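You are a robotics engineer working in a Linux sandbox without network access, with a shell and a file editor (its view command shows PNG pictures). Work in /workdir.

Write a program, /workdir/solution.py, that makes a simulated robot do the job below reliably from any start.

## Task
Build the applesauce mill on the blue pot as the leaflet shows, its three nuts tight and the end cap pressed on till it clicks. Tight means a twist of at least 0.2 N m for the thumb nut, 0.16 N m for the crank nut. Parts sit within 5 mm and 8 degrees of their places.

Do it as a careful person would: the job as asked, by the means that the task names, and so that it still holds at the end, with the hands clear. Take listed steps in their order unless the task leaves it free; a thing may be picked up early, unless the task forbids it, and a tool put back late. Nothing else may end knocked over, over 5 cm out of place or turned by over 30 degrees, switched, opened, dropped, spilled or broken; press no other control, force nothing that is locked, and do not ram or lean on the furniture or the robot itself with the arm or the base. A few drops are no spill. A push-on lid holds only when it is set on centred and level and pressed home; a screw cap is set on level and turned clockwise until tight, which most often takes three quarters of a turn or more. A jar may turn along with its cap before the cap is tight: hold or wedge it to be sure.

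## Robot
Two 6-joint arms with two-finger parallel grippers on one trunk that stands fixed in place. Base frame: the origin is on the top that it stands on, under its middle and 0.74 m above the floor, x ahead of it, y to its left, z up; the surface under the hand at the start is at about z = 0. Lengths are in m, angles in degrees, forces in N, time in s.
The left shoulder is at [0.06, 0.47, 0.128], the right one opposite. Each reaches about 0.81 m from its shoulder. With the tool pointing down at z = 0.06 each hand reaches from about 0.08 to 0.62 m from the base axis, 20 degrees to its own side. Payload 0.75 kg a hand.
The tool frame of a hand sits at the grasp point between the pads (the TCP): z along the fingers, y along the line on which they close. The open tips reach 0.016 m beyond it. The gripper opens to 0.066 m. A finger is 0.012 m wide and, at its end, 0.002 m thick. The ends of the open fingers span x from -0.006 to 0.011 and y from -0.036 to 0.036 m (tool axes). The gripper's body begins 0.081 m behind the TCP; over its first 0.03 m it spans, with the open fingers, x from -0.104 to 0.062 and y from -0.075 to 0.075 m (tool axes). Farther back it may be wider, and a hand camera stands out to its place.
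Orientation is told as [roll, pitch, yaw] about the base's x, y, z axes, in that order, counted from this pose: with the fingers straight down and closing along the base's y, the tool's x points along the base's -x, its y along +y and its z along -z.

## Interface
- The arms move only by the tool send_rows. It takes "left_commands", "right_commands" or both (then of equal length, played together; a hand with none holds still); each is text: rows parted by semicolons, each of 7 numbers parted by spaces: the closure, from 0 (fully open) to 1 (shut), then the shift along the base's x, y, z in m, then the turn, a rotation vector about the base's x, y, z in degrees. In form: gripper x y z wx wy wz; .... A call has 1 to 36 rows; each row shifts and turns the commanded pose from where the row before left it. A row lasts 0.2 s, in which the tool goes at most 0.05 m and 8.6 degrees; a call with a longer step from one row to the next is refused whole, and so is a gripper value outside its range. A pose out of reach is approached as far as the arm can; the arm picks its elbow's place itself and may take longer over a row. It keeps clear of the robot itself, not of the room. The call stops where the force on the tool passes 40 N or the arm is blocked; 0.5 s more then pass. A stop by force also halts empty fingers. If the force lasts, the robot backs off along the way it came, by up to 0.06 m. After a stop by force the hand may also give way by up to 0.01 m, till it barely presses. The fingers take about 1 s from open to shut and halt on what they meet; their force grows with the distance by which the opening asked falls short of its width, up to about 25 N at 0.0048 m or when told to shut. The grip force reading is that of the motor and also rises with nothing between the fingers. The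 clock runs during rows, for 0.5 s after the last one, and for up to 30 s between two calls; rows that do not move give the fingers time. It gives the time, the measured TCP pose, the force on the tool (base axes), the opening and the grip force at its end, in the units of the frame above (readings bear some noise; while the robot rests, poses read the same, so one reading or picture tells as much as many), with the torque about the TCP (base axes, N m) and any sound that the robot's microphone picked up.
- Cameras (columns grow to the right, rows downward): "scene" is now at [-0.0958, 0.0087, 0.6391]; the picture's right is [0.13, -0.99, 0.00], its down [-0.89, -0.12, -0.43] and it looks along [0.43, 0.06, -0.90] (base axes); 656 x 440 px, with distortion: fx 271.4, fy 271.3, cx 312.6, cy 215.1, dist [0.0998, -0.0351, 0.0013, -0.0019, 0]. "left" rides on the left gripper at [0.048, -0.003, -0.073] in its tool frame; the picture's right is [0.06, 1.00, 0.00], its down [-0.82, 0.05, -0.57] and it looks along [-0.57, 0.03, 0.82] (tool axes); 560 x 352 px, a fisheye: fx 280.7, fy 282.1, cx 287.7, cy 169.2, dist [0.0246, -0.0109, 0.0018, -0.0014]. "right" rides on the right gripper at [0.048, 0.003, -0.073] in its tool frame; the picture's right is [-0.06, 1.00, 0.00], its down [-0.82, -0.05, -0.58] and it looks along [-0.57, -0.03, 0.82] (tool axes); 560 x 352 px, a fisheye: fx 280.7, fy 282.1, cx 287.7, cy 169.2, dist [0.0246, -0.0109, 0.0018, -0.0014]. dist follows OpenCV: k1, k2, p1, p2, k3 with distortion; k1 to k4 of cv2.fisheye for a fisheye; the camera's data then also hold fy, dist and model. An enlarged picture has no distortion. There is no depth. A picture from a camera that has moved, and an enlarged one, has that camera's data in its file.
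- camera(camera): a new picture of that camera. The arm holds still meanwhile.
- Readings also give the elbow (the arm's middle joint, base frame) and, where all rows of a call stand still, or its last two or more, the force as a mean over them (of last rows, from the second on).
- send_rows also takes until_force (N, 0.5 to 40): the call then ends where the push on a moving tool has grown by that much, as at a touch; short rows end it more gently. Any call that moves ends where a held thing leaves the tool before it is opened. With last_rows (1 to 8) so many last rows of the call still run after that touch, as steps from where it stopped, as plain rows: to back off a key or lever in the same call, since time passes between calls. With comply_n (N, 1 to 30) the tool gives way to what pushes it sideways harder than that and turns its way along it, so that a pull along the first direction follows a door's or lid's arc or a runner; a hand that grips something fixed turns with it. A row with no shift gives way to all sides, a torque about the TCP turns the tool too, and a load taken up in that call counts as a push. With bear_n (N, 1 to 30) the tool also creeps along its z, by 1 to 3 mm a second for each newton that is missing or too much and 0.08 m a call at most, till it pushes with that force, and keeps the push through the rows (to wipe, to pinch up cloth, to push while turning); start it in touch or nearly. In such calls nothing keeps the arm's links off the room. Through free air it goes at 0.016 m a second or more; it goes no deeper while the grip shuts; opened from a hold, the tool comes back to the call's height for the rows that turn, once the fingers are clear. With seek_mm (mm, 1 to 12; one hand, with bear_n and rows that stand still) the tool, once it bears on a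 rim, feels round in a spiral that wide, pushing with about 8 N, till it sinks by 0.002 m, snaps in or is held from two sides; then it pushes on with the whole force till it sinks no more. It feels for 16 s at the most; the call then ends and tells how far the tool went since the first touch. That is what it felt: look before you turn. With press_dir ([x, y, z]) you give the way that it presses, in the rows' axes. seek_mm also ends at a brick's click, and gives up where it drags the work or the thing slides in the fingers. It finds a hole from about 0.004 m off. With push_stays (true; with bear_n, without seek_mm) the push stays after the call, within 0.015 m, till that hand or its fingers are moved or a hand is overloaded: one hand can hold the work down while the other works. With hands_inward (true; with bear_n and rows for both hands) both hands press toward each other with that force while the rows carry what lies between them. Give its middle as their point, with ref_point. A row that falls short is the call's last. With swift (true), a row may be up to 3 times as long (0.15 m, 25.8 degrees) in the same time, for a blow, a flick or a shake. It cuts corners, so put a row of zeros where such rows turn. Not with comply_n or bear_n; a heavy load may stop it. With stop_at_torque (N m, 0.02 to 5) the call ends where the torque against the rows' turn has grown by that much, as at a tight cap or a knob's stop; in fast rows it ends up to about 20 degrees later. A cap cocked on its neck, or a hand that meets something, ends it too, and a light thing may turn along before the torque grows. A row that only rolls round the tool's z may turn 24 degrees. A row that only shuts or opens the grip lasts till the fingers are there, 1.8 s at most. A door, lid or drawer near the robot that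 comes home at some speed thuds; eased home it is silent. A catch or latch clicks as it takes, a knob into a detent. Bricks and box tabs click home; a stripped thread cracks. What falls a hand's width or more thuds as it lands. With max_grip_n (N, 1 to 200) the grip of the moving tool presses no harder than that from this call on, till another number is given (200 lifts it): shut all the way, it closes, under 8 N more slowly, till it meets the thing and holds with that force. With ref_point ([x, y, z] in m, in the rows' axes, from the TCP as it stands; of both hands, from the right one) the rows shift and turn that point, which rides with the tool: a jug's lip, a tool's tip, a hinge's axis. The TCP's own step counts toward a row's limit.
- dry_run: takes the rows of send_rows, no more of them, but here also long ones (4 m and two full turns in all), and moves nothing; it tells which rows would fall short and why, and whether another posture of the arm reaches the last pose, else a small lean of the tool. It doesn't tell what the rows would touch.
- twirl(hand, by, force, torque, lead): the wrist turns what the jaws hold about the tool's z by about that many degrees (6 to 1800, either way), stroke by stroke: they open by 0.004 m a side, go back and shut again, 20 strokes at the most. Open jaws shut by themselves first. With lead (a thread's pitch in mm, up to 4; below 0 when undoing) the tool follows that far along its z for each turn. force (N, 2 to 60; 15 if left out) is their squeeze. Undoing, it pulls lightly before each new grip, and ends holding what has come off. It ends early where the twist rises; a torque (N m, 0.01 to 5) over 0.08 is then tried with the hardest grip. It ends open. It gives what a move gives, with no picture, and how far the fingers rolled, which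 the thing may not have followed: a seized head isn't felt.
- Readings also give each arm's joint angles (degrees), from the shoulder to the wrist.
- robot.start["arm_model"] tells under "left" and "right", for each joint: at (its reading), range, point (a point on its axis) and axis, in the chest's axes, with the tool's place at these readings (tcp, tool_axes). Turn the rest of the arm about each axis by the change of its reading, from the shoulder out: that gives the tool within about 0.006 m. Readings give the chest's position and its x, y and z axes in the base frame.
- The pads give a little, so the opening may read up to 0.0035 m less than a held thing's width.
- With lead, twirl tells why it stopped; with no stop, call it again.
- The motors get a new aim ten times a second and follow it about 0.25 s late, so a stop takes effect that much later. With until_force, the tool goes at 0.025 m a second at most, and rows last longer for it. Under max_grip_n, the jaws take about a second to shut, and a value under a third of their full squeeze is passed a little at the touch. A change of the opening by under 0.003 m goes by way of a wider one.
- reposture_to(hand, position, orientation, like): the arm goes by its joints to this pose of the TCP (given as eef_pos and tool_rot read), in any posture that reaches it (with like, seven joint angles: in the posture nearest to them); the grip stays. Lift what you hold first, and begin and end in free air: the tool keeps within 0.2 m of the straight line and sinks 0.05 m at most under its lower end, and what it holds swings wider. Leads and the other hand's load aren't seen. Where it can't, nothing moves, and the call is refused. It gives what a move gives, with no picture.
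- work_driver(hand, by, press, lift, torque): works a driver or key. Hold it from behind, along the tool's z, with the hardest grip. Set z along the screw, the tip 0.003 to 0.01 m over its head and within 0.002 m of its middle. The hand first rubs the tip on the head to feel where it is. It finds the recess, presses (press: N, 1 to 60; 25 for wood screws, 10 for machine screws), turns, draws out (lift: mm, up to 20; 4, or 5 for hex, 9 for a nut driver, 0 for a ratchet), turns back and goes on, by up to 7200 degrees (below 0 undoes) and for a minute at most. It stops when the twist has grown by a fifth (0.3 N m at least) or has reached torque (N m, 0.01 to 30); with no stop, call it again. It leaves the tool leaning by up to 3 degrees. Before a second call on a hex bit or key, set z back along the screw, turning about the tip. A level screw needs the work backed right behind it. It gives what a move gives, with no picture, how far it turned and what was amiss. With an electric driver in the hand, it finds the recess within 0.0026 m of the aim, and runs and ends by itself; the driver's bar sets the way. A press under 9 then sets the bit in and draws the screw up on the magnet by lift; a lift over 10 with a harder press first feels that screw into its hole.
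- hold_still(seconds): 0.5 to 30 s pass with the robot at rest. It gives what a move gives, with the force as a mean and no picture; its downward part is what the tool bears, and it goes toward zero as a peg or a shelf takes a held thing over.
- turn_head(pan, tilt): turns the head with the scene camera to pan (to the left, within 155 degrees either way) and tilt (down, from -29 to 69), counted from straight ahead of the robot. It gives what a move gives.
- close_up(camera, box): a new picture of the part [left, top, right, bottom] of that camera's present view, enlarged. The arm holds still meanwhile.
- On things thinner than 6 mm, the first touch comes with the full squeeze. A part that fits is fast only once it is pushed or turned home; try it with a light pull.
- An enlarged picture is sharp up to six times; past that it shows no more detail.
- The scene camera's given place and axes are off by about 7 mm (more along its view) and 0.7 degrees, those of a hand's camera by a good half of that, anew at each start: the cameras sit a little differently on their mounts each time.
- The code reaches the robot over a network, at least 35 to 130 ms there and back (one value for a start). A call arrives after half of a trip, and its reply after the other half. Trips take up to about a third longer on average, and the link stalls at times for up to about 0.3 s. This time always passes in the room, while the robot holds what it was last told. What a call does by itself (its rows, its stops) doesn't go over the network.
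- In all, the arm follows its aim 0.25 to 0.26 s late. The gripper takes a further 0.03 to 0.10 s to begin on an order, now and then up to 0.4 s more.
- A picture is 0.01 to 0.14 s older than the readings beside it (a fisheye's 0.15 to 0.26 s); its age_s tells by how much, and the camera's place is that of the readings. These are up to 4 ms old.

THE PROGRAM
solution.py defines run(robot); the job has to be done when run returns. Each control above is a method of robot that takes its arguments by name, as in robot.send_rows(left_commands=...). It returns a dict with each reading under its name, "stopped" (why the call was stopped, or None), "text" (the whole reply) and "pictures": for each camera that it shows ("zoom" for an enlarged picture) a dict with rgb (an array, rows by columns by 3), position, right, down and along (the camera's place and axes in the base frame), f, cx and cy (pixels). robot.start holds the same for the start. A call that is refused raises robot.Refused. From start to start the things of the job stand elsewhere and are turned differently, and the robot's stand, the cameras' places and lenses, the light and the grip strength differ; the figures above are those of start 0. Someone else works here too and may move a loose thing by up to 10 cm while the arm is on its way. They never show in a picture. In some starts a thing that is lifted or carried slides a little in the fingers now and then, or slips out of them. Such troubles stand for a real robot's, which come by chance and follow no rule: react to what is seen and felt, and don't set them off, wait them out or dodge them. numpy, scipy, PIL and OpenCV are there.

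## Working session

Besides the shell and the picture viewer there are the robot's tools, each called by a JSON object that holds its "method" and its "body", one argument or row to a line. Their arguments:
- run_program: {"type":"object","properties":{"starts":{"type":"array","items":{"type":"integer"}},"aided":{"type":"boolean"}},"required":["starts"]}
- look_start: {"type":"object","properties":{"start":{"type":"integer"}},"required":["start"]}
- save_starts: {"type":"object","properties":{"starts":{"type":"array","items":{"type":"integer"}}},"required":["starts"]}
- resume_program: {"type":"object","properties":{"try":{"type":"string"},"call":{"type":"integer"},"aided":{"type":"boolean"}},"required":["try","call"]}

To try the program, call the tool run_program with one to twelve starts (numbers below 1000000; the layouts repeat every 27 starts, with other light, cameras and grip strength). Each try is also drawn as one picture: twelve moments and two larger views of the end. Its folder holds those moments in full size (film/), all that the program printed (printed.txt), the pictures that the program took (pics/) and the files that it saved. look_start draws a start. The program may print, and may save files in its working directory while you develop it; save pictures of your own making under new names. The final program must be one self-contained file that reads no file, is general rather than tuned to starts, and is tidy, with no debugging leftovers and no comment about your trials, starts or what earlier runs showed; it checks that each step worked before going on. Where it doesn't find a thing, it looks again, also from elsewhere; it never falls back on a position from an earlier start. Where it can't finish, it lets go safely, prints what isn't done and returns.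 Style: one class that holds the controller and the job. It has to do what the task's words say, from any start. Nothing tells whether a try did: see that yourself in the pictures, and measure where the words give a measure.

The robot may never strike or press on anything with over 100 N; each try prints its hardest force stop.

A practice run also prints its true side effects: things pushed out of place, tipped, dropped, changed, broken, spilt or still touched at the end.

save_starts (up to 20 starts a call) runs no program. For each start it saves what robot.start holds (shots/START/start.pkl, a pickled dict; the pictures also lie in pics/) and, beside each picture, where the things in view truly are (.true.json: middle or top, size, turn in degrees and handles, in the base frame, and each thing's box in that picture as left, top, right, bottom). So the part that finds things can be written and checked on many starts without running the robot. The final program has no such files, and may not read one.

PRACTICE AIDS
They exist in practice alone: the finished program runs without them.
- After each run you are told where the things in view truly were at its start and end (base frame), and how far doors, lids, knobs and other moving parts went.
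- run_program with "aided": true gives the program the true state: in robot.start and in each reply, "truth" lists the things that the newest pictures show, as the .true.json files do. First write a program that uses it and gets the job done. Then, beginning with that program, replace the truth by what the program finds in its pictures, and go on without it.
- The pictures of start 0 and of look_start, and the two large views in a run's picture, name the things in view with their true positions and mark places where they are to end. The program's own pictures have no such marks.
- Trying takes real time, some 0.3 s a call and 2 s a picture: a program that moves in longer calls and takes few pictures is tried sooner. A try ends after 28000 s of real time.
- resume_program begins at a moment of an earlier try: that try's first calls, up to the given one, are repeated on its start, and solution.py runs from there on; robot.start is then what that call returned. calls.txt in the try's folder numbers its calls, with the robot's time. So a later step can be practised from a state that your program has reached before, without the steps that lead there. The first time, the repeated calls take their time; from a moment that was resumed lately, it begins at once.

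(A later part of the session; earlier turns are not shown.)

```bash
cd /workdir && head -330 src/60_job.py
```

```text
    # ---- Handling ----

    def travel(self, hand, goal):
        self.droop[hand] *= 0.5
        self.follow(hand, self.route(hand, goal), rest=4)

    def park(self, hand):
        side = np.sign(self.shoulder[hand][1])
        goal = self.tool_at(self.shoulder[hand] + (0.2, 0.12 * side, 0.13), 31 * side)
        if norm(step_between(self.where(hand), goal)[:3]) > 0.05:
            self.travel(hand, goal)
            self.reset_aim(hand)

    def park_both(self):
        for hand in self.HANDS:
            self.park(hand)

    def other(self, hand):
        return self.HANDS[hand == 'left']

    def use(self, hand):
        self.park(self.other(hand))

    def open_to(self, hand, opening):
        self.closure[hand] = max(0.0, 1 - opening / self.WIDEST)

    def learn_mount(self, hand):
        """The fingers show how the camera sits on the hand."""
        camera, corners = hand + ' camera', list(itertools.product((-0.03, 0.03), (-0.05, 0.05), (0, 0.02)))
        picture, fits = self.take(camera, moved(self.where(hand), corners)), []
        for offset in itertools.product((0, -0.008, 0.008), repeat=3):
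            self.add_frame(camera, hand, self.given_mount[hand] @ shift(*offset), spread(5, 0.4))
            fits.append((self.fit(picture, hand, self.where(hand, camera), self.doubt(hand, camera)), self.local[camera]))
        found, self.local[camera] = max(fits, key=lambda fit: fit[0]['quality'] if fit[0] else 0)
        if not found or found['quality'] < 0.85 - 0.04 * self.setbacks:
            raise Mishap(f'the {hand} camera does not show the fingers plainly')
        self.learn(hand, camera, found['information'], found['pull'])

    def settle(self, hand, goal, tolerance, tries=3, free=True):
        for _ in range(tries):
            if norm(step_between(self.where(hand), goal)[:3] * (1, 1, 0.7)) < tolerance:
                break
            self.follow(hand, self.line(self.where(hand), goal, 0.01), free, rest=1)

    def near(self, name, distance):
        """The thing and the things round it, the large ones first."""
        names = [n for n in self.things() if n in ('pot', 'holder', *self.PARTS) and norm((self.where(n) - self.where(name))[:2, 3]) < distance]
        return sorted(names, key=lambda n: -len(self.skins[n]))

    def drawn_up(self, hand, tool, height):
        """The tool drawn up by a height, within the plane between its fingers."""
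        way = (0, 0, 1) - tool[2, 1] * tool[:3, 1]
        return self.raised(hand, shift(*way[:2] * height / way[2]) @ tool, tool[2, 3] + height)

    def headroom(self, name, grasp):
        """How far the open fingers have to rise from a grasp to be clear of the part."""
        points = (self.skins[name] - moved(grasp, self.PAD)) @ self.where(name)[:3, :3].T
        return points[norm(points[:, :2], axis=1) < 0.02, 2].max(initial=0) + 0.012

    def withdraw(self, hand):
        """Draws the hand up till its fingers and its load are clear of all that is under them."""
        tool = self.where(hand)
        points = moved(tool, np.vstack([self.load(hand), self.skin(self.shape(hand)[:6], 0.006)]))
        rise = (np.maximum(self.relief()[2][self.cells(points)], 0) - points[:, 2]).max() + 0.015
        if rise > 0:
            self.follow(hand, self.line(tool, self.drawn_up(hand, tool, rise), 0.007))

    def pick(self, hand, name, grasp):
        clear = self.headroom(name, grasp)

        def over(height):
            return self.drawn_up(hand, self.where(name) @ grasp, height)

        def check(*view):
            if not self.look(hand + ' camera', name, *view)[name]:
                self.lose(name)
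                raise Mishap(f'the {name} is not where it was')

        self.use(hand)
        self.open_to(hand, self.WIDEST)
        self.travel(hand, self.raised(hand, over(clear + 0.01) @ shift(z=-0.05)))
        self.loosen(self.chain(name)[-1], 0.03 * self.leeway(self.chain(name)[-1]))
        check(0.04, self.near(name, 0.12))
        self.open_to(hand, self.gap(name))
        self.follow(hand, self.line(self.where(hand), over(clear + 0.003), 0.015), rest=3)
        check()
        self.settle(hand, over(clear - 0.003), 0.003, 2)
        self.settle(hand, over(0.002), 0.001, 1)
        self.settle(hand, over(0), 0.001, 2, free=False)
        self.closure[hand] = 1.0
        self.send(hand, [])
        self.origin[name] = self.where(name)
        self.attach(name, hand)
        self.loosen(name, spread((0.7, 1.5, 0.7), (2, 2, 2 if self.PARTS[name].period else 0)), grasp @ shift(*self.PAD))
        tool = self.where(hand)
        self.follow(hand, self.line(tool, self.raised(hand, tool, tool[2, 3] + 0.028), 0.007), rest=3)
        if self.empty(hand) or not self.look(hand + ' camera', name)[name]:
            raise Mishap(f'the {name} is not in the fingers')
        self.leave_base(hand)
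        self.withdraw(hand)

    def leave_base(self, hand):
        """Draws a wide load away from the arm's own base, which it would brush as it rises."""
        tool = self.where(hand)
        outward = (moved(tool, self.load(hand)) - self.shoulder[hand])[:, :2]
        lack = 0.135 - norm(outward, axis=1).min()
        if lack > 0.01:
            self.follow(hand, self.line(tool, shift(*lack * unit(outward.mean(0)), lack / 3) @ tool, 0.01))

    def empty(self, hand):
        return self.opening[hand] < 0.0008

    def release(self, hand, name, parent):
        rise = self.headroom(name, self.where(hand, name)) + 0.02
        self.relax(hand)
        self.open_to(hand, self.gap(name))
        self.attach(name, parent)
        self.send(hand, [], rest=1)
        self.follow(hand, self.line(self.where(hand), self.drawn_up(hand, self.where(hand), rise), 0.01), rest=3)

    def mill(self):
        return [name for name in ('pot', *self.PARTS) if name in self.local and 'pot' in self.chain(name)]

    def unsettle(self):
        """Work on the mill shifts its parts within their play."""
        self.loosen('pot', spread((1, 1, 0), (0, 0, 0.2)))
        for name in self.mill()[1:]:
            part, T = self.PARTS[name], self.local[name]
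            play = {'collar': 1, 'bowl': 0.8, 'sieve': 0.7, 'spring': 1.2, 'grip': 0.5}.get(name, 0.3)
            turn = {'bowl': 2, 'spindle': 5, 'paddle': 2.5, 'bar': 0.3, 'crank': 2.5}.get(name, 0.1)
            tilt = {'spindle': 1.2, 'paddle': 1.5, 'washer': 2, 'bush': 1, 'crank': 2, 'grip': 1, 'cap': 2}.get(name, 0.2)
            kept = np.array([name in ('collar', 'bowl', 'sieve')] * 2 + [name in (*self.TORQUES, 'cap')])
            heading = bearing(T[:, 0])
            heading -= wrapped(heading, 180) * (name == 'bar')
            rest = pose((0, 0, heading), np.where(kept, T[:3, 3], np.multiply(part.seat, MM)))
            if name == 'spindle' and 'bush' not in self.mill():
                rest[:3, :3] = T[:3, :3]
            elif name == 'crank':
                # The crank hangs down toward its pin till its nut draws it straight.
                rest = rest @ pose((0, np.interp(self.thread['crank nut'], (0, 2), (2.7, 9.5)), 0))
            self.add_frame(name, part.base, rest, spread((play, play, 1 if kept[2] else 0.4), (tilt, tilt, turn)))

    def carrying(self, hand, name, height):
        """The tool's pose that puts the held part at a height in mm over its seat."""
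        return self.where('seat') @ shift(z=height * MM) @ self.where(hand, name)

    def offset(self, name):
        """Where the part is, counted from its seat: three lengths in mm and three angles."""
        return step_between(np.eye(4), self.where(name, 'seat')) / (MM, MM, MM, 1, 1, 1)

    def landmarks(self):
        """The parts of the mill whose edges are plain enough to steer by, the plainest first."""
        names = set(self.mill()) - ({'collar', 'sieve', 'spring'} if 'paddle' in self.mill() else set())
        return sorted(names, key=lambda n: (n != 'bar', n == 'pot', -len(self.skins[n])))

    def watch(self, hand, name, margin):
        if self.parent[name] == hand:
            self.loosen(name, self.leeway(name) * 0.003)
        return self.look(hand + ' camera', name, margin, self.landmarks())

    def view_share(self, hand, tool, points):
        """The share of these points that the hand's camera would see from a pose, past the fingers and their load."""
        camera, points = hand + ' camera', moved(self.where(hand) @ inv(tool), points)
        pixels = self.project(self.lens[camera], moved(inv(self.where(camera)), points))
        others = [name for name in (*self.HANDS, *self.things()) if hand not in self.chain(name)]
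        return (self.inside(self.lens[camera], pixels) & self.in_sight(points, camera, others)).mean()

    def vantage(self, hand, name, height, thrift):
        """The pose near the one over the seat in which the part hides least of what it is to go on."""
        part, relief, load = self.PARTS[name], self.relief()[[2, 2, 2, 3, 4]], self.load(hand)
        points = self.skins[part.base]
        points = points[(points[:, 2] > points[:, 2].max() - 0.012) & (norm((points - np.multiply(part.seat, MM))[:, :2], axis=1) < 0.1)]
        points = moved(self.where(part.base), self.random.choice(points, 150)) + self.random.normal(0, 0.002, (150, 3))
        over, views = self.carrying(hand, name, height), []
        for distance, a in [(0, 0), *itertools.product((0.012, 0.022, 0.04, 0.06), range(0, 360, 45))]:
            tool = self.raised(hand, shift(*spin(a + bearing(over[:, 1]))[:2, 0] * distance) @ over)
            views.append((self.view_share(hand, tool, points) - thrift * distance
                          - 0.004 * self.strain(hand, tool, self.opening[hand], 0, relief, load), tool))
        return max(views, key=lambda view: view[0])[1]

    def sight(self, hand, name):
        """Holds the part near its place and looks at both."""
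        entry = self.PARTS[name].entry
        self.travel(hand, self.vantage(hand, name, entry + 30, 4))
        self.unsettle()
        views = [self.watch(hand, name, 0.08)]
        self.follow(hand, self.line(self.where(hand), self.vantage(hand, name, entry + 16, 12), 0.01))
        views += [self.look('scene camera', name, 0.04, self.landmarks()), self.watch(hand, name, 0.045)]
        for thing in (name, self.landmarks()[0], *({self.PARTS[name].base} - {'spindle', 'bowl'})):
            if self.empty(hand) or not any(view[thing] for view in views):
                raise Mishap(f'the {thing} is not where it should be')
        if self.joint_room(self.posture(hand, self.as_read(hand, self.carrying(hand, name, entry + 8))))[3:].min() < -2:
            raise Mishap(f'the {name} sits askew in the fingers')

    def line_up(self, hand, name, height):
        """Brings the part exactly over its seat, just above a height."""
        for above in (10, 7, 5, 3.5, 2.5, 2, 2):
            self.follow(hand, self.line(self.where(hand), self.carrying(hand, name, height + above), 0.008), rest=1)
            offset = self.offset(name)
            if above < 6 and norm(offset[:2]) + abs(offset[5]) * (name == 'bar') < 0.6:
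                break

    def sink(self, hand, name, end):
        """Lowers the part toward a height over its seat, till it is there or sinks no more."""
        for stride in itertools.chain((5, 7), itertools.repeat(9)):
            height = self.offset(name)[2]
            goal = max(height - stride, end - 3)
            self.follow(hand, self.line(self.where(hand), self.carrying(hand, name, goal), 0.0046), False, rest=1)
            now = self.offset(name)[2]
            if now < end + 0.7 or (now > height - 1.5 and stride > 5) or self.clicked:
                return

    def stir(self, hand, name):
        """Rubs the part round on the rim that it has caught on, till it sinks into the hole. Tells whether it did."""
        height = self.offset(name)[2]
        tool = self.carrying(hand, name, height - 3.5)
        for radius in (0.8, 1.3, 1.9, 2.6):
            self.follow(hand, [shift(*spin(a)[:2, 0] * radius * MM) @ tool for a in range(0, 360, 30)], False, rest=0)
            if self.offset(name)[2] < height - 1.5:
                return True
        return False

    def press(self):
        """Presses the held cap down on the pin, no harder than it takes to hear it click."""
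        start, down = self.where('left'), -self.where('crank')[:3, 2]
        for depth in range(3, 16 + 2 * self.setbacks, 2):
            if not self.clicked and step_between(start, self.where('left'))[2] > -0.006:
                self.follow('left', [shift(*down * depth * MM) @ start], False, rest=1)

    def insert(self, hand, name, height, end):
        """Lowers the held part from a height over its seat. Where it catches, it is lifted and tried a little aside."""
        entry = self.PARTS[name].entry
        for attempt in range(12):
            if attempt % 3 == 0 and height > entry - 3:
                self.sight(hand, name)
            seat, size = self.local['seat'], np.sqrt(attempt // 2 * (1 + self.setbacks))
            turn = size * (-1) ** attempt * {'bar': 0.3, 'paddle': 3.5, 'crank': 3.5}.get(name, 0)
            self.local['seat'] = seat @ spin(137 * attempt) @ shift(0.6 * size * MM) @ spin(turn - 137 * attempt)
            self.line_up(hand, name, height)
            self.sink(hand, name, end)
            self.local['seat'] = seat
            if name == 'bush' and end + 3.5 < self.offset(name)[2] < 12 and self.stir(hand, name):
                self.sink(hand, name, end)
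            if name == 'cap' and self.offset(name)[2] < 4.5:
                self.press()
            self.unsettle()
            if self.clicked:
                return
            if not (self.watch(hand, name, 0.04)[name] or self.watch(hand, name, 0.03)[name]):
                raise Mishap(f'the {name} has shifted in the fingers')
            *aside, height = self.offset(name)[:3]
            if name == 'cap' or norm(aside) > 8 or height < end - 8:
                height = max(height, entry)
            elif height < end + 3.5:
                return
            if name in self.TORQUES and lean(self.local[name]) < 165:
                raise Mishap(f'the {name} has tipped in the fingers')
            lift = shift(z=(height + 8 - self.offset(name)[2]) * MM)
            self.follow(hand, self.line(self.where(hand), lift @ self.where(hand), 0.004), False, rest=1)
        raise Mishap(f'the {name} does not go onto its seat')

    def seats(self, name):
        """The poses on its base that a part may take."""
        part = self.PARTS[name]
        seat = shift(*np.multiply(part.seat, MM))
        if name == 'bowl':
            seat = seat @ spin(self.outward('pot') + 90 - self.heading('collar'))
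        elif name == 'crank':
            seat = seat @ spin(90 * round((self.heading('paddle') - self.heading('spindle')) / 90))
        step = 15 if not part.period or name == 'spindle' else 90 if name == 'paddle' else 180
        return [seat @ spin(a) for a in range(0, 360, step)]

    def heading(self, name):
        return bearing(self.where(name)[:, 0])

    def outward(self, name):
        """The bearing of a thing from the left shoulder."""
        return bearing(self.where(name)[:3, 3] - self.shoulder['left'])

    def relay_spot(self, name):
        """A free place on the table that both hands reach, and the part's turn there."""
        heights, best = self.relief(but=[name])[0], []
        free, tall, known = (cv2.distanceTransform(mask.astype(np.uint8), cv2.DIST_L2, 5) * self.CELL
                             for mask in (heights < 0, heights < 0.06, self.unknown == 0))
        for x, y, a in itertools.product(np.arange(0.08, 0.45, 0.015), np.arange(-0.2, 0.2, 0.015),
                                         range(0, self.PARTS[name].period or 1, 30)):
            place = pose((0, 0, a), (x, y, 0))
            cells = self.cells(moved(place, self.skins[name][::9]))
            reach = {hand: norm((place[:3, 3] - self.shoulder[hand])[:2]) for hand in self.HANDS}
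            if free[cells].min() > 0.012:
                best.append((min(free[cells].min(), known[cells].min() + 0.01, 0.04) + 0.3 * min(tall[self.cells(place[None, :3, 3])][0], 0.1)
                             - max(0, reach['left'] - 0.55) - 0.3 * max(0, reach['right'] - 0.55), len(best), place))
        return [place for _, _, place in sorted(best, reverse=True)]

    def set_down(self, hand, name, place):
        self.travel(hand, shift(z=0.025) @ place @ self.where(hand, name))
        self.look(hand + ' camera', name)
        for z in (0.006, -0.003):
            goal = shift(z=z) @ place @ self.where(hand, name)
            self.follow(hand, self.line(self.where(hand), goal, 0.005), z > 0, rest=1)
        self.release(hand, name, None)
        place = stepped(place, step_between(place, self.where(name)) * (1, 1, 0, 0, 0, 1))
        self.add_frame(name, None, place, self.level(name, (2, 2, 0.2), (0.3, 0.3, 2)))

    def put_back(self, hand, name):
        """Sets a part down where the hand can, however it holds it, and leaves it to be found afresh."""
        places, relief, period = [self.origin[name]], self.relief(), self.PARTS[name].period
        if name != 'spindle':
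            places = [place for place in places if place[2, 3] < 0.03 and self.vacant(name, place)]
            places = [place @ spin(a) for place in places + self.relay_spot(name)[:60:4] for a in range(0, 360, period or 30)]
        self.origin[name] = min(places, key=lambda place: self.strain(
            hand, place @ self.where(hand, name), self.gap(name), 0.03, relief))
        self.set_down(hand, name, self.origin[name])
        self.park(hand)
        self.forget(name)

    def relay(self, name, ends=None):
        """Puts a part down in the table's middle, where the left hand can take it on to one of the ends."""
        part, moves = self.PARTS[name], [(np.inf, None, None, None)]
        tilts = np.add(self.TILTS, 5 * (self.setbacks % 3))
        for place in self.relay_spot(name)[:40:4] if name != 'spindle' else ():
            places = [place @ spin(a) for a in range(0, 360, part.period or 15)]
            onward = self.best_move('left', name, [place], ends or places, (part.entry + 12) * MM, self.tilts(name)[:2])[0]
            moves += [(move[0] + onward, *move[1:]) for move in
                      (self.best_move(hand, name, [self.where(name)], places, 0.03, tilts) for hand in self.HANDS)]
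        cost, hand, grasp, place = min(moves, key=lambda move: move[0])
        if cost < np.inf:
            self.pick(hand, name, grasp)
            self.set_down(hand, name, place)
```

```bash
cd /workdir && tail -n +331 src/60_job.py
```

```text
    def stand_up(self, name):
        """Sets a part that has fallen over upright, or else lays it down so that the next move can do that."""
        tilts, spots = (47, -42, 60, 75, -75, 90, -90, 105, -105, 120, -120, 135, -135), self.relay_spot(name)[:48:6]
        for angle in (0, *self.TOPPLED.get(name, ()))[name == 'spindle':]:
            places = [pose((0, 0, turn + bearing(self.shoulder['left'] - spot[:3, 3])), spot[:3, 3]) @ self.resting(name, angle)
                      for spot in spots for turn in ((0, 20, -20) if angle else range(0, 360, 20))]
            cost, hand, grasp, place = min((self.best_move(hand, name, [self.where(name)], places, 0.03, tilts)
                                            for hand in self.HANDS), key=lambda move: move[0])
            if cost < np.inf:
                self.pick(hand, name, grasp)
                return self.set_down(hand, name, place)
        raise Mishap(f'no hand can set the {name} upright')

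    def make_room(self):
        """Sets those parts aside that the finished mill would keep the hands from."""
        for name in [name for name in self.near('pot', 0.25) if name in list(self.PARTS)[2:]]:
            self.add_frame('finished mill', 'pot', np.eye(4), spread(0, 0))
            relief = self.relief(but=[name, 'bowl'])
            self.forget('finished mill')
            picks = [self.options(hand, name, [self.where(name)], 0.03, self.TILTS, relief) for hand in self.HANDS]
            if min(cost for cost, _, _ in itertools.chain(*picks)) > 18:
                self.relay(name)

    def tilts(self, name):
        """The tilts with which a part may be fitted: a nut is held upright, ready to be turned."""
        return self.TILTS[:1 if name in self.TORQUES else None]

    def fetch(self, name):
        """Gets the part into the hand that is to fit it, if need be by way of the table's middle. Gives that hand."""
        part = self.PARTS[name]
        hands, rise = self.HANDS if name in ('collar', 'bowl', 'spindle') else ['left'], (part.entry + 12) * MM
        if self.parent[name] in self.HANDS:
            hand, relief = self.parent[name], self.relief()
            self.add_frame('seat', part.base, min(self.seats(name), key=lambda seat: self.strain(
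                hand, self.where(part.base) @ seat @ self.where(hand, name), self.gap(name), rise, relief)), spread(0, 0))
            return hand
        relayed = False
        for moves_left in range(4, -1, -1):
            ends = [self.where(part.base) @ seat for seat in self.seats(name)]
            moves = [self.best_move(hand, name, [self.where(name)], ends, rise, self.tilts(name)) for hand in hands]
            cost, hand, grasp, end = min(moves, key=lambda move: move[0])
            easy = cost < np.inf and (len(hands) == 2 or (lean(grasp) > 160 and cost < 60))
            if easy or relayed or not moves_left:
                break
            relayed = not self.toppled(name)
            self.relay(name, ends) if relayed else self.stand_up(name)
        if cost == np.inf:
            raise Mishap(f'no hand can bring the {name} to the mill')
        self.add_frame('seat', part.base, inv(self.where(part.base)) @ end, spread(0, 0))
        self.pick(hand, name, grasp)
        return hand

    def add_part(self, name):
        for thing in ('pot', name):
            if thing not in self.local:
                self.locate(thing)
        if name in self.mill():
            return self.inspect(name, again=True)
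        hand, height = self.fetch(name), self.PARTS[name].entry
        self.clicked = False
        if name in ('washer', 'bush'):
            # Once they are on the spindle, these parts draw it to the middle, where the bar's hole is.
            self.insert(hand, name, height, 13)
            self.attach('seat', 'bar' if name == 'bush' else 'bowl')
            seat, height = self.local['seat'], 10
            self.add_frame('seat', self.parent['seat'], pose((0, 0, bearing(seat[:, 0])), (0, 0, seat[2, 3])), spread(0, 0))
        self.insert(hand, name, height, self.THREAD if name in self.TORQUES else 2 * (name == 'bush'))
        self.release(hand, name, self.PARTS[name].base)
        self.unsettle()
        self.loosen(name, spread(1, 1.5))
        self.inspect(name, self.watch(hand, name, 0.04)[name])

    def inspect(self, name, seen=False, again=False):
        """Makes sure that a part which has been let go sits in its place."""
        proud = name in (*self.TORQUES, 'cap')
        if not (seen and proud):
            self.park_both()
            seen = self.look('scene camera', name, 0.05, self.landmarks())[name] is not False or seen
        if not seen:
            if again:
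                self.lose(name)
            raise Mishap(f'the {name} is not on the mill')
        x, y, z = self.local[name][:3, 3] / MM - self.PARTS[name].seat
        if np.hypot(x, y) > 7 or not -8 < z < (13 if proud else 6.5):
            self.attach(name, None)
            raise Mishap(f'the {name} does not sit right')
        self.unsettle()

    # ---- Turning things about their axes, with the left hand upright ----

    def grip_on_axis(self, name, pads, roll):
        """Grips a part of the mill at a height in mm, with the last joint at an angle and the arm relaxed."""
        def over(height):
            point = moved(self.where(name), (0, 0, (pads + height) * MM))
            return self.tool_at(point, self.outward(name) - roll) @ shift(self.PAD[0])

        self.open_to('left', self.gap(name) + 0.002)
        if norm(step_between(self.where('left'), over(0))[:2]) > 0.01:
            self.travel('left', self.raised('left', over(40)))
        else:
            self.roll('left', self.posture('left', self.as_read('left', over(0)))[5] - self.aim['left'][5], 23)
        if step_between(over(0), self.where('left'))[2] > 0.012:
            self.watch('left', name, 0.04)
            self.settle('left', over(18), 0.002)
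            self.settle('left', over(6), 0.002)
        self.unsettle()
        if not self.watch('left', name, 0.03)[name]:
            raise Mishap(f'the {name} is not between the fingers')
        self.settle('left', over(0), 0.001)
        self.closure['left'] = 1.0
        self.relax('left')
        if self.empty('left'):
            raise Mishap(f'the fingers miss the {name}')

    def let_go(self, name, rise=0.0):
        self.relax('left')
        self.open_to('left', self.gap(name) + 0.002)
        self.send('left', [], rest=1)
        if rise:
            self.follow('left', self.line(self.where('left'), self.drawn_up('left', self.where('left'), rise), 0.01))

    def revolve(self, name, heading):
        """Turns the bar with the bowl, or the crank by its nut, to a heading."""
        handle, base = 'crank nut' if name == 'crank' else name, self.PARTS[name].base
        for _ in range(4):
            angle = wrapped(heading - self.heading(name))
            if abs(angle) < (2.5 if name == 'bar' else 4.5) + self.setbacks:
                return
            self.use('left')
            roll = np.clip(angle / 2 + wrapped(self.outward(name) - self.heading(name) - angle / 2, 180), -160, 160)
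            self.grip_on_axis(handle, self.PARTS[handle].pads[0] + 1, roll)
            angle = roll - np.clip(roll - wrapped(heading - self.heading(name)), -160, 160)
            self.roll('left', -angle, 5)
            self.local[base] = self.local[base] @ spin(angle)
            self.let_go(handle, 0.04)
            self.unsettle()
            self.watch('left', name, 0.04)
        raise Mishap(f'the {name} does not turn')

    def align(self, name):
        """Turns the bar, or the crank, into line with the pot's handles, as the leaflet draws them."""
        near, line = (self.heading('bar'), 'pot') if name == 'bar' else (self.outward('bar') + 180, 'bar')
        self.revolve(name, near + wrapped(self.heading(line) - near, 180))

    def pin_hold(self):
        """How the right hand stops the crank from turning: nearly level, under the left hand, with the pin in its fork."""
        return self.tool_at((0.054, 0, 0.03), 180, 80)

    def hold_crank(self):
        relief, axis = self.relief(but=['crank']), shift(*self.where('crank')[:3, 3])

        def strain(heading):
            tools = [axis @ spin(heading) @ self.pin_hold() @ shift(z=-back) for back in (0, 0.06)]
            return sum(min(self.strain('right', tool, 0.03, 0.04, relief), 500) for tool in tools)

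        self.revolve('crank', min(range(0, 360, 5), key=strain))
        self.use('right')
        self.open_to('right', 0.05)
        self.travel('right', shift(z=0.015) @ self.where('crank') @ self.pin_hold() @ shift(z=-0.05))
        for back in (0.025, 0):
            self.watch('right', 'crank', 0.05)
            self.settle('right', self.where('crank') @ self.pin_hold() @ shift(z=-back), 0.002)
        self.open_to('right', 0.011)
        self.send('right', [], rest=1)

    def free_crank(self):
        self.use('right')
        self.open_to('right', 0.04)
        self.send('right', [], rest=1)
        self.follow('right', self.line(self.where('right'), self.where('right') @ shift(z=-0.06), 0.01))

    def screw_down(self, name):
        """Runs a nut down in long strokes, then turns it step by step till it is tight, with a third to spare."""
        part, goal, idle = self.PARTS[name], 1.35 * self.TORQUES[name], [0.05]
        for _ in range(14):
            self.grip_on_axis(name, 9 - 0.4 * self.thread[name], -150)
            height = min(self.thread[name], self.local[name][2, 3] / MM - part.seat[2] + 1.2)
            turned, torque = np.clip(360 * (height - 0.6), 0, 300), 0
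            self.thread[name] = max(height - 300 / 360, 0)
            if turned:
                idle.append(self.roll('left', turned, 18))
            while turned < 300 and self.opening['left'] > (part.width - 2.5) * MM:
                step = np.clip(60 * (goal - torque), 2.5, 15)
                turned, torque = turned + step, self.roll('left', step, 8) - np.median(idle)
                if torque > goal:
                    torque = np.mean([self.roll('left', 0, 1) for _ in range(3)]) - np.median(idle)
                if torque > goal:
                    self.thread[name] = 0
                    return self.let_go(name, 0.04)
            self.let_go(name)
        raise Mishap(f'the {name} does not get tight')

    def tighten(self, name):
        if name == 'crank nut':
            self.hold_crank()
        self.screw_down(name)
        self.unsettle()
        self.watch('left', name, 0.05)
        if name == 'crank nut':
            self.free_crank()

    def secure_cap(self):
        """Presses the cap once more if it has sprung off its catch."""
        if self.setbacks and not self.clicked:
            self.add_part('cap')
        if not self.clicked:
            self.grip_on_axis('cap', 7, wrapped(self.outward('cap') - self.heading('crank'), 180))
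            self.press()
            self.let_go('cap', 0.04)
            self.unsettle()
            self.watch('left', 'cap', 0.06)
        if not self.clicked:
            raise Mishap('the cap does not click')

    # ---- The job ----

    def recover(self, for_good=False):
        """After a mishap: gets the hands clear, looks at everything afresh, and puts back what is still held."""
        self.note(self.robot.hold_still(seconds=1))
        for hand in self.HANDS:
            if self.held(hand) and self.empty(hand):
                self.lose(self.held(hand)[0])
            self.droop[hand][:] = 0
            self.aim[hand] = self.aim[hand] - self.lead(hand)
            if not self.held(hand):
                self.open_to(hand, self.opening[hand] + 0.012)
                self.send(hand, [])
            self.reset_aim(hand)
            self.withdraw(hand)
            self.park(hand)
        if 'scene camera' in self.local:
            self.review()
        if len(self.mill()) > 1:
            self.unsettle()
            top = self.mill()[:3][-1]
            shifts = [shift(x, y) for x, y in itertools.product(np.arange(-0.1, 0.11, 0.04), repeat=2)]
            self.refind(self.take('scene camera', self.around(top, 0.1)), top, 'pot', shifts, spread((15, 15, 0), (0, 0, 5)))
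            self.look('scene camera', top, 0.04, self.landmarks())
        for hand in self.HANDS:
            for name in self.held(hand):
                if for_good or name not in ('collar', 'spindle') or self.setbacks > 2:
                    self.put_back(hand, name)

    def persist(self, step, *arguments):
        """Does a step, and after a mishap does it over. Tells whether it got done."""
        for self.setbacks in range(6):
            try:
                if self.setbacks:
                    self.recover()
                step(*arguments)
                return True
            except Exception as problem:
                self.report(problem)
        return False

    @staticmethod
    def report(problem):
        print(f'Setback: {problem}.')

    def steps(self):
        """The job's steps, each as a description, a method and its arguments."""
        yield 'find the parts', self.survey
        for name in self.PARTS:
            yield f'fit the {name}', self.add_part, name
            if name == 'collar':
                yield 'make room round the pot', self.make_room
            if name in self.TORQUES:
                yield f'tighten the {name}', self.tighten, name
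            if name == 'second thumb nut':
                yield "line the bar up with the pot's handles", self.align, 'bar'
            if name == 'crank nut':
                yield 'line the crank up with the bar', self.align, 'crank'
        yield 'press the cap on', self.secure_cap
        yield 'leave the crank in line with the bar', self.align, 'crank'

    def build(self):
        steps, undone = list(self.steps()), []
        while steps:
            description, step, *arguments = steps.pop(0)
            if not self.persist(step, *arguments):
                undone.append(description)
                self.persist(self.recover, True)
                if step not in (self.align, self.make_room):
                    undone, steps = undone + [later[0] for later in steps], []
        for hand in self.HANDS:
            self.persist(self.park, hand)
        print('Not done: ' + '; '.join(undone) + '.' if undone else 'The mill is built.')


def run(robot):
    MillBuilder(robot).build()
```

```bash
cd /workdir && grep -n '.\{121,\}' src/*.py; cat ed.py; cat dev.py; cat full.py drop.py
```

```text
src/00_head.py:157:    plate = hull([(112 * np.cos(a), 112 * np.sin(a), z) for a in np.radians(np.arange(22.5, 360, 45)) for z in (0, 8.5)])
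src/00_head.py:233:    SOUGHT = ('leaflet', 'other leaflet', 'bowl', 'pot', 'collar', 'sieve', 'bar', 'paddle', 'holder', 'first thumb nut',
src/10_filter.py:20:        return np.array([bearing(wrist), shoulder, elbow, bearing(rest[:2, 2]), lean(rest), bearing(rest[2, :2] * (-1, 1))])
src/20_vision.py:45:                        pieces.append((points, np.cross((0, 0, 1), radial), points + lift[0] * radial + (0, 0, lift[1])))
src/20_vision.py:138:        return power / (power + 0.015 ** 2) * (power / cv2.dilate(power, np.ones((3, 3)))) ** 2, cos / power, sin / power
src/20_vision.py:148:            maps = np.array([cv2.GaussianBlur(cv2.dilate(e, disc), (0, 0), 0.6 * slack + 0.6) for e in picture['edges']])
src/20_vision.py:155:        lines = [((pixels + o * along)[:, None] + at[:, None] * normals[:, None]).astype(np.float32) for o in (-2, 0, 2)]
src/20_vision.py:239:        """Fits a known thing and, if it is there, learns from that. Tells whether it is, or None if it can't be seen."""
src/20_vision.py:289:        """If a thing fits poorly, tries these changes of a frame that carries it, and keeps one that is clearly better."""
src/30_motion.py:27:        return np.array([0, 0.28 - 3.4 * reach, -0.4, 0, 0, 0]), np.array([0.16, 0.25 + 1.6 * reach, 0.4, 0.12, 0.15, 0.1])
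src/30_motion.py:73:            posture = np.minimum(self.posture(hand, self.as_read(hand, tool)), self.JOINT_RANGE[:, 1] + (8, 4, 5, 20, 2, 6))
src/40_plan.py:80:                for (order, x), a in itertools.product(enumerate((0, -15, 15) if name == 'bar' else (26, 34)), (0, 180)):
src/40_plan.py:106:            result.append((cost + min(strains) + self.random.uniform(0, 3 * self.setbacks), grasp, places[np.argmin(strains)]))
src/40_plan.py:155:            a, c = self.posture(hand, self.raised(hand, start, first)), self.posture(hand, self.raised(hand, goal, last))
src/50_search.py:43:            scores.append(sum(cv2.warpPerspective(maps[b], self.table_view(picture, point) @ onto_table, size, borderValue=0.1,
src/50_search.py:48:        poses = [(best[y, x], place(x, y) @ stances[which[y, x]]) for y, x in sorted(peaks, key=lambda p: -best[tuple(p)])[:40]]
src/50_search.py:59:        turns = {'pot': range(0, 180, 12), 'bowl': range(0, 180, 9), 'paddle': range(0, 180, 12), 'bar': range(0, 180, 5),
src/50_search.py:63:            ways += itertools.product(range(0, 360, {'spindle': 6, 'crank': 10}.get(name, 20)), self.TOPPLED.get(name, ()))
src/50_search.py:92:            self.add_frame(name, None, T, self.level(name, (4, 4, 0.2), (0.3, 0.3, turn)) + spread(1, 3) * self.toppled(name))
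src/50_search.py:146:            edges = np.maximum(edges, cv2.warpPerspective(cv2.dilate(steps, np.ones((3, 3))), self.table_view(tile) @ cell,
src/50_search.py:177:        """Looks for missing things with the hands' cameras, first where the scene camera can't see or a thing was last."""
src/60_job.py:34:            fits.append((self.fit(picture, hand, self.where(hand, camera), self.doubt(hand, camera)), self.local[camera]))
src/60_job.py:48:        names = [n for n in self.things() if n in ('pot', 'holder', *self.PARTS) and norm((self.where(n) - self.where(name))[:2, 3]) < distance]
src/60_job.py:95:        self.loosen(name, spread((0.7, 1.5, 0.7), (2, 2, 2 if self.PARTS[name].period else 0)), grasp @ shift(*self.PAD))
src/60_job.py:132:            tilt = {'spindle': 1.2, 'paddle': 1.5, 'washer': 2, 'bush': 1, 'crank': 2, 'grip': 1, 'cap': 2}.get(name, 0.2)
src/60_job.py:173:        points = points[(points[:, 2] > points[:, 2].max() - 0.012) & (norm((points - np.multiply(part.seat, MM))[:, :2], axis=1) < 0.1)]
src/60_job.py:292:                best.append((min(free[cells].min(), known[cells].min() + 0.01, 0.04) + 0.3 * min(tall[self.cells(place[None, :3, 3])][0], 0.1)
src/60_job.py:311:            places = [place @ spin(a) for place in places + self.relay_spot(name)[:60:4] for a in range(0, 360, period or 30)]
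src/60_job.py:324:            onward = self.best_move('left', name, [place], ends or places, (part.entry + 12) * MM, self.tilts(name)[:2])[0]
src/60_job.py:336:            places = [pose((0, 0, turn + bearing(self.shoulder['left'] - spot[:3, 3])), spot[:3, 3]) @ self.resting(name, angle)
src/60_job.py:366:                hand, self.where(part.base) @ seat @ self.where(hand, name), self.gap(name), rise, relief)), spread(0, 0))
src/60_job.py:397:            self.add_frame('seat', self.parent['seat'], pose((0, 0, bearing(seat[:, 0])), (0, 0, seat[2, 3])), spread(0, 0))
src/60_job.py:477:        """How the right hand stops the crank from turning: nearly level, under the left hand, with the pin in its fork."""
src/60_job.py:568:            self.refind(self.take('scene camera', self.around(top, 0.1)), top, 'pot', shifts, spread((15, 15, 0), (0, 0, 5)))
def sub(f,a,b,n=1):
    f='/workdir/'+(f if f.endswith('.py') else __import__('glob').glob('/workdir/src/%s*.py'%f)[0][9:]); s=open(f).read(); assert s.count(a)>=1 and (n==0 or s.count(a)==n),(f,a,s.count(a)); open(f,'w').write(s.replace(a,b))
def method(f,name,new):
    """replace (or with new='' delete) a method"""
    import re,glob
    f=glob.glob('/workdir/src/%s*.py'%f)[0]; s=open(f).read()
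    m=re.search(r'(    @staticmethod\n)?    def %s\(.*?(?=\n    (def |@|# ----)|\Z)'%name,s,re.S); assert m,name
    open(f,'w').write(s[:m.start()]+(new.strip('\n')+'\n' if new else '')+s[m.end()+(0 if new else 1):])
import sys,pickle,time,os; sys.path.insert(0,'/workdir')
from mill import *
np.set_printoptions(precision=2,suppress=True,linewidth=200)
NAMES={'enamel pot':'pot','pot collar':'collar','mill bowl':'bowl','sieve disc':'sieve','spindle':'spindle','spindle holder':'holder','sweep paddle':'paddle','spring':'spring','thrust washer':'washer','bridge bar':'bar','bearing bush':'bush','crank':'crank','wooden grip':'grip','thumb nut':'first thumb nut','crank nut':'crank nut','end cap':'cap'}
def truth_poses(truth):
    out={}
    for t in truth:
        n=NAMES.get(t['name'])
        if not n: continue
        if n in out: n='second thumb nut'
        T=shift(*t['centre'][:2],t['foot_top_z'][0])@spin(t['yaw'])
        out[n]=T@shift(-.0301) if n=='crank' else T
    return out
def overlay(m,pic,founds,label=''):
    im=cv2.cvtColor(np.clip(pic['rgb']*min(3,235/np.percentile(pic['rgb'],99)),0,255).astype(np.uint8),cv2.COLOR_RGB2BGR)
    for i,(n,f) in enumerate(founds):
        if f is None: continue
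        for p,s in zip(f['pixels'],f['support']):
            cv2.circle(im,(int(round(p[0]*8)),int(round(p[1]*8))),6,(0,255,0) if s>.4 else (255,0,255),-1,cv2.LINE_AA,3)
        t='%s q%.2f s%.1f'%(n,f['quality'],f['surprise'])
        cv2.putText(im,t,(4,34+16*i),0,.5,(0,0,0),3); cv2.putText(im,t,(4,34+16*i),0,.5,(0,255,255),1)
    cv2.putText(im,label,(4,16),0,.5,(0,0,0),3); cv2.putText(im,label,(4,16),0,.5,(255,255,255),1)
    return im

class Counted:
    def __init__(self,robot,owner,n=0): self._r=robot; self._o=owner; self.n=n; self.start=robot.start; self.Refused=robot.Refused; self.truth={}; self.seen={}; self.t=0; self.wall={}
    def __getattr__(self,k):
        f=getattr(self._r,k)
        def g(**kw):
            t=time.time(); r=f(**kw); self.n+=1; self.wall[k]=self.wall.get(k,0)+time.time()-t
            if r.get('truth'): self.truth=r['truth']
            for t in self.truth:
                o=self.seen.get((t['name'],0,0,0)); n=NAMES.get(t['name'])
                if o and n and norm(np.subtract(o['centre'],t['centre']))>.006 and max(t['foot_top_z'][0],o['foot_top_z'][0])<.002 and self._o.parent.get(n) not in('left','right'): self._o.log('MOVED',n,o['centre'],t['centre'],t['tilt'])
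                self.seen[t['name'],*np.round(t['centre'],2)*('thumb' in t['name'])]=t
            self.t=r.get('time_s',self.t)
            if k not in('camera','close_up','dry_run'):
                extra=[l for l in r['text'].split('\n') if l and not l.startswith(('left_','right_','time_s','chest','head pan','truth','left joints allow','right joints allow','stops so far'))]
                extra=[l for l in extra if not l.startswith(('Done','All '))or len(l)>40]
                if r['stopped'] or extra: self._o.log('   TEXT',k,r['stopped'],extra)
            return r
        return g
class Dev(MillBuilder):
    def __init__(self,robot,state=None):
        self.f=open('log.txt','w',buffering=1); self.pic=None; os.makedirs('ov',exist_ok=True); os.makedirs('st',exist_ok=True); self.t0=time.time(); self.watching=None; self.ctx={}
        if state:
            st=pickle.load(open('/workdir/runs/'+state,'rb'))
            class R: start=pickle.load(open('/workdir/shots/0/start.pkl','rb'))
            super().__init__(R); self.robot=Counted(robot,self,st.pop('n')); self.__dict__.update(st)
        else: super().__init__(Counted(robot,self))
    def log(self,*a): print('%d %.0f'%(self.robot.n,self.robot.t),*a,file=self.f)
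    def state(self,but=()): return dict({k:v for k,v in self.__dict__.items() if k not in ('f','pic','fs','robot','skins','body','finger','t0','random',*but)},n=self.robot.n)
    def save(self,tag,**ctx):
        self.ctx=ctx; pickle.dump(self.state(),open('st/%s.pkl'%tag.replace(' ','_'),'wb')); self.log('SAVE',tag,'wall %.0f'%(time.time()-self.t0))
    def flush(self):
        if self.pic is not None:
            cv2.imwrite('ov/%04d.jpg'%self.pic['n'],overlay(self,self.pic,self.fs,'%d %s'%(self.pic['n'],self.pic['camera'])))
            self.log(' PIC',self.pic['n'],self.pic['camera'][:5],'; '.join('%s q%.2f s%.1f n%d'%(n,f['quality'],f['surprise'],len(f['pixels'])) for n,f in self.fs if f))
        self.pic=None
    def take(self,camera,points=None):
        self.flush(); self.pic=super().take(camera,points); self.fs=[]
        if self.pic:
            self.pic['n']=self.robot.n
            pickle.dump(dict(self.state(('lens','unknown')),pic={k:(cv2.imencode('.jpg',v,[1,97])[1] if k=='rgb' else v) for k,v in self.pic.items() if k!='smooth'}),open('st/p%04d.pkl'%self.robot.n,'wb'))
        return self.pic
    def fit(self,*a,**k):
        f=super().fit(*a,**k); self.tried=getattr(self,'tried',[])[-3:]+[f]; return f
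    def learn(self,name,within,information,pull):
        self.used=next((f for f in getattr(self,'tried',[]) if f and f['information'] is information),None); super().learn(name,within,information,pull)
    def measure(self,pic,name,**k):
        self.tried=[]; self.used=None; r=super().measure(pic,name,**k); f=self.used or (self.tried or [None])[0]
        self.fs.append((name+('' if r else '!')+('*' if self.used and f is not self.tried[0] else ''),f)); self.tried=[]; self.used=None; return r
    def look(self,*a,**k):
        r=super().look(*a,**k); self.flush(); self.off(); return r
    def off(self,*a):
        if self.watching: self.log('    off',self.offset(self.watching),*a)
    def follow(self,hand,tools,*a,**k):
        pre=(self.aim[hand].copy(),self.posture(hand,self.read[hand]),[self.posture(hand,self.as_read(hand,t)) for t in tools],self.droop[hand].copy())
        r=super().follow(hand,tools,*a,**k)
        pickle.dump((self.robot.n,hand,*pre,self.aim[hand].copy(),self.posture(hand,self.read[hand]),(a or [k.get('free',True)])[0],self.held(hand),r[hand+'_ft_force'],r[hand+'_ft_torque']),open('moves.pkl','ab'))
        if tools: self.log('  mv',hand[0],len(tools),'err',(step_between(tools[-1],self.where(hand))[:3]*1e3).round(1),'lead',self.lead(hand).round(1),'F',r[hand+'_ft_force'],'op',r[hand+'_opening'],*(['off',self.offset(self.watching).round(1)] if self.watching else []))
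        return r
    def show_truth(self,names):
        for t in self.robot.truth:
            n=NAMES.get(t['name'])
            if n in names or (n and 'thumb' in n and 'second thumb nut' in names): self.log('TRUE',n,t['centre'],'yaw',t['yaw'],'tilt',t['tilt'],t['foot_top_z'],'| est',(self.where(n)[:3,3]*1e3).round(1),'yaw %.1f tilt %.1f'%(bearing(self.where(n)[:,0]),lean(self.where(n))))
    def pick(self,hand,name,grasp):
        self.log('PICK',name,hand,'tilt %.0f'%(180-lean(grasp))); super().pick(hand,name,grasp)
        self.log('HELD',name,step_between(inv(grasp),self.where(name,hand))*[1e3,1e3,1e3,1,1,1],self.opening[hand])
    def insert(self,hand,name,*a):
        if self.watching!=name: self.save('held '+name,hand=hand,name=name)
        self.watching=name; return super().insert(hand,name,*a)
    def roll(self,hand,angle,pace):
        t=super().roll(hand,angle,pace); self.log('  roll %.0f to %.0f T %.2f'%(angle,self.aim[hand][5],t),'lead',self.lead(hand).round(1),self.opening[hand]); return t
    def tighten(self,name):
        self.save('tighten '+name); super().tighten(name); self.log('DONE tight',name); self.show_truth(self.mill())
    def revolve(self,name,heading):
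        self.save('revolve '+name); self.log('REVOLVE',name,round(self.heading(name)),round(heading)); super().revolve(name,heading)
    def line_up(self,*a):
        self.log('LINE',a[1],round(a[2],1)); return super().line_up(*a)
    def add_part(self,name):
        self.save('before '+name); super().add_part(name)
    def inspect(self,name,*a,**k):
        try: super().inspect(name,*a,**k)
        finally: self.watching=None
        self.show_truth(self.mill())
    def review(self):
        b={n:self.where(n) for n in self.things()}; t=time.time(); super().review(); self.flush()
        self.log('REVIEW','%.0fs'%(time.time()-t),[(n,((self.where(n)-T)[:2,3]*1e3).round()) for n,T in b.items() if norm((self.where(n)-T)[:2,3])>.004])
    def stir(self,*a):
        r=super().stir(*a); self.log('STIR',r); return r
    def survey(self):
        super().survey(); self.check_survey()
    def report(self,problem):
        import traceback; self.flush(); self.watching=None; self.log('MISHAP',repr(problem)); self.save('mishap %d'%self.robot.n); traceback.print_exc(file=self.f)
        self.mishaps=getattr(self,'mishaps',0)+1
        if self.mishaps>9: raise SystemExit
    def secure_cap(self):
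        self.save('press'); super().secure_cap(); self.log('DONE click'); self.show_truth(self.mill())
    def refind(self,picture,name,frame,*a,**k):
        b=self.local[frame]; t=time.time(); super().refind(picture,name,frame,*a,**k)
        if time.time()-t>.7 or b is not self.local[frame]: self.log('REFIND',name,(untwist(inv(b)@self.local[frame])*[1e3,1e3,1e3,57,57,57])[[0,1,5]].round(),'%.1fs'%(time.time()-t))
    def claim(self,camera,name,guess):
        self.tried=[]; r=super().claim(camera,name,guess); f=max(filter(None,self.tried[-2 if name=='crank' else -1:]),key=lambda f:f['quality'],default=None)
        self.log('CLAIM',name,guess[:2,3],r,f and 'q%.2f c%.2f'%(f['quality'],self.miscolour(self.pic,name,f['pose'])))
        self.fs.append((name+('' if r else '!'),f)); self.flush(); return r
    def check_survey(self):
        TP=truth_poses(list(self.robot.seen.values())); bad=[]
        for n,T in TP.items():
            if n not in self.local: bad.append(n+' MISSING'); continue
            e=min(norm((self.where(n)-X)[:2,3]) for k,X in TP.items() if k[-9:]==n[-9:]); p=self.PARTS[n].period if n!='pot' else 180
            a=abs(wrapped(bearing(T[:,0])-bearing(self.where(n)[:,0]),p)) if p else 0
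            if e>.02 or a>8: bad.append('%s %.0fmm %.0fdeg'%(n,e*1e3,a))
        self.log('SURVEY',bad,[self.where(n)[:2,3] if n in self.local else None for n in self.SOUGHT[:2]],'wall %.0f'%(time.time()-self.t0))
        r=self.relief()[0]; im=np.dstack([np.clip(r*800+80,0,255)*(r>=0)]*3); im[...,2]+=self.unknown*3000; cv2.imwrite('map.png',im.clip(0,255).astype(np.uint8)[300:70:-1,430:70:-1])
    def aided_start(self):
        import json
        for h in self.HANDS: self.learn_mount(h)
        for h in self.HANDS: self.park(h)
        self.note(self.robot.turn_head(pan=4,tilt=57)); p=self.take('scene camera')
        self.add_frame('scene camera',None,self.given_pose(p),spread((6,6,10),.7))
        TP=truth_poses(self.robot.truth); TP['holder']=TP['spindle']@shift(z=-.005)
        from t_plan import LF
        S=int(os.getcwd().split('start')[-1].split('_')[0])
        for n,T in TP.items(): self.add_frame(n,None,T,spread((4,4,.2),(.3,.3,3 if n not in self.PARTS or self.PARTS[n].period else .1)))
        self.add_frame('leaflet',None,shift(*LF[S%27]),spread((15,15,1),(.5,1,1)))
        for n in ('pot','collar','bowl','bar','leaflet'): self.look('scene camera',n,.03,self.near(n,.15))

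def load(run,tag,cls=MillBuilder,_base={}):
    import glob
    st=pickle.load(open(glob.glob('/workdir/runs/%s*/st/%s.pkl'%(run,tag if isinstance(tag,str) else 'p%04d'%tag))[0],'rb'))
    if not _base:
        class R: start=pickle.load(open('/workdir/shots/0/start.pkl','rb'))
        _base.update(MillBuilder(R).__dict__)
    m=cls.__new__(cls); m.__dict__.update(_base); m.__dict__.update(st)
    if 'pic' in st:
        m.pic['rgb']=cv2.imdecode(m.pic['rgb'],1); m.pic['smooth']=cv2.GaussianBlur(m.pic['rgb'].astype(np.float32),(0,0),.8)
    return m
import sys; sys.path.insert(0,'/workdir')
from dev import *
def run(robot):
    Dev(robot).build()
import sys; sys.path.insert(0,'/workdir')
from dev import *
class Drop(Dev):
    def tr(self,tag,name):
        self.take('scene camera')
        for t in self.robot.truth:
            if NAMES.get(t['name'])==name: self.log('TR',tag,name,t['centre'],'yaw',t['yaw'],'tilt',t['tilt'],*([(self.middle(name)[:2,3]).round(3),'lean %.0f top to %.0f'%(lean(self.where(name)),bearing(self.where(name)[:,2]))] if name in self.local else []))
    def topple(self,name,rng):
        T=self.where(name)
        _,hand,grasp,_=min((self.best_move(h,name,[T],[T],.05,self.TILTS) for h in self.HANDS),key=lambda m:m[0])
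        self.pick(hand,name,grasp); tool=self.where(hand)
        if name=='spindle': goal=shift(*rng.normal(0,.006,2),.01)@tool
        else:
            relief=self.relief(); tool=self.raised(hand,tool,.07)
            goals=[stepped(tool,np.r_[0,0,0,55*spin(a)[:3,0]]) for a in (rng.uniform(0,360,8) if name!='crank' else self.heading(name)+np.array([0,180]))]
            goal=min(goals,key=lambda g:self.strain(hand,g,.03,0,relief)>40)
        self.follow(hand,self.line(self.where(hand),tool,.02)+self.line(tool,goal,.02))
        self.open_to(hand,self.opening[hand]+.008); self.lose(name); self.send(hand,[],rest=5)
        self.aim[hand]=self.aim[hand]; self.recover(); self.tr('fell',name)
    def right(self,name):
        if name not in self.local: self.locate(name)
        self.tr('found',name)
        for i in range(3):
            if self.toppled(name) and not (i and name=='spindle'):
                self.stand_up(name); self.park_both(); self.tr('moved',name)
def run(robot):
    m=Drop(robot); S=int(os.getcwd().split('start')[-1].split('_')[0]); rng=np.random.default_rng(S)
    m.persist(m.survey)
    others=['spring','first thumb nut','bush','crank nut','grip','cap']
    for name in ['crank',others[S%6],others[(S+3+S//6%2)%6]]:
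        try: m.setbacks=0; m.topple(name,rng)
        except Exception as e: m.report(e); m.persist(m.recover); continue
        m.mishaps=0; m.log('RESULT',name,m.persist(m.right,name))
    for name in ('collar','bowl','sieve'): m.persist(m.add_part,name)
    m.topple('spindle',rng); m.mishaps=6
    m.log('RESULT','spindle',m.persist(m.add_part,'spindle')); m.tr('end','spindle')
```

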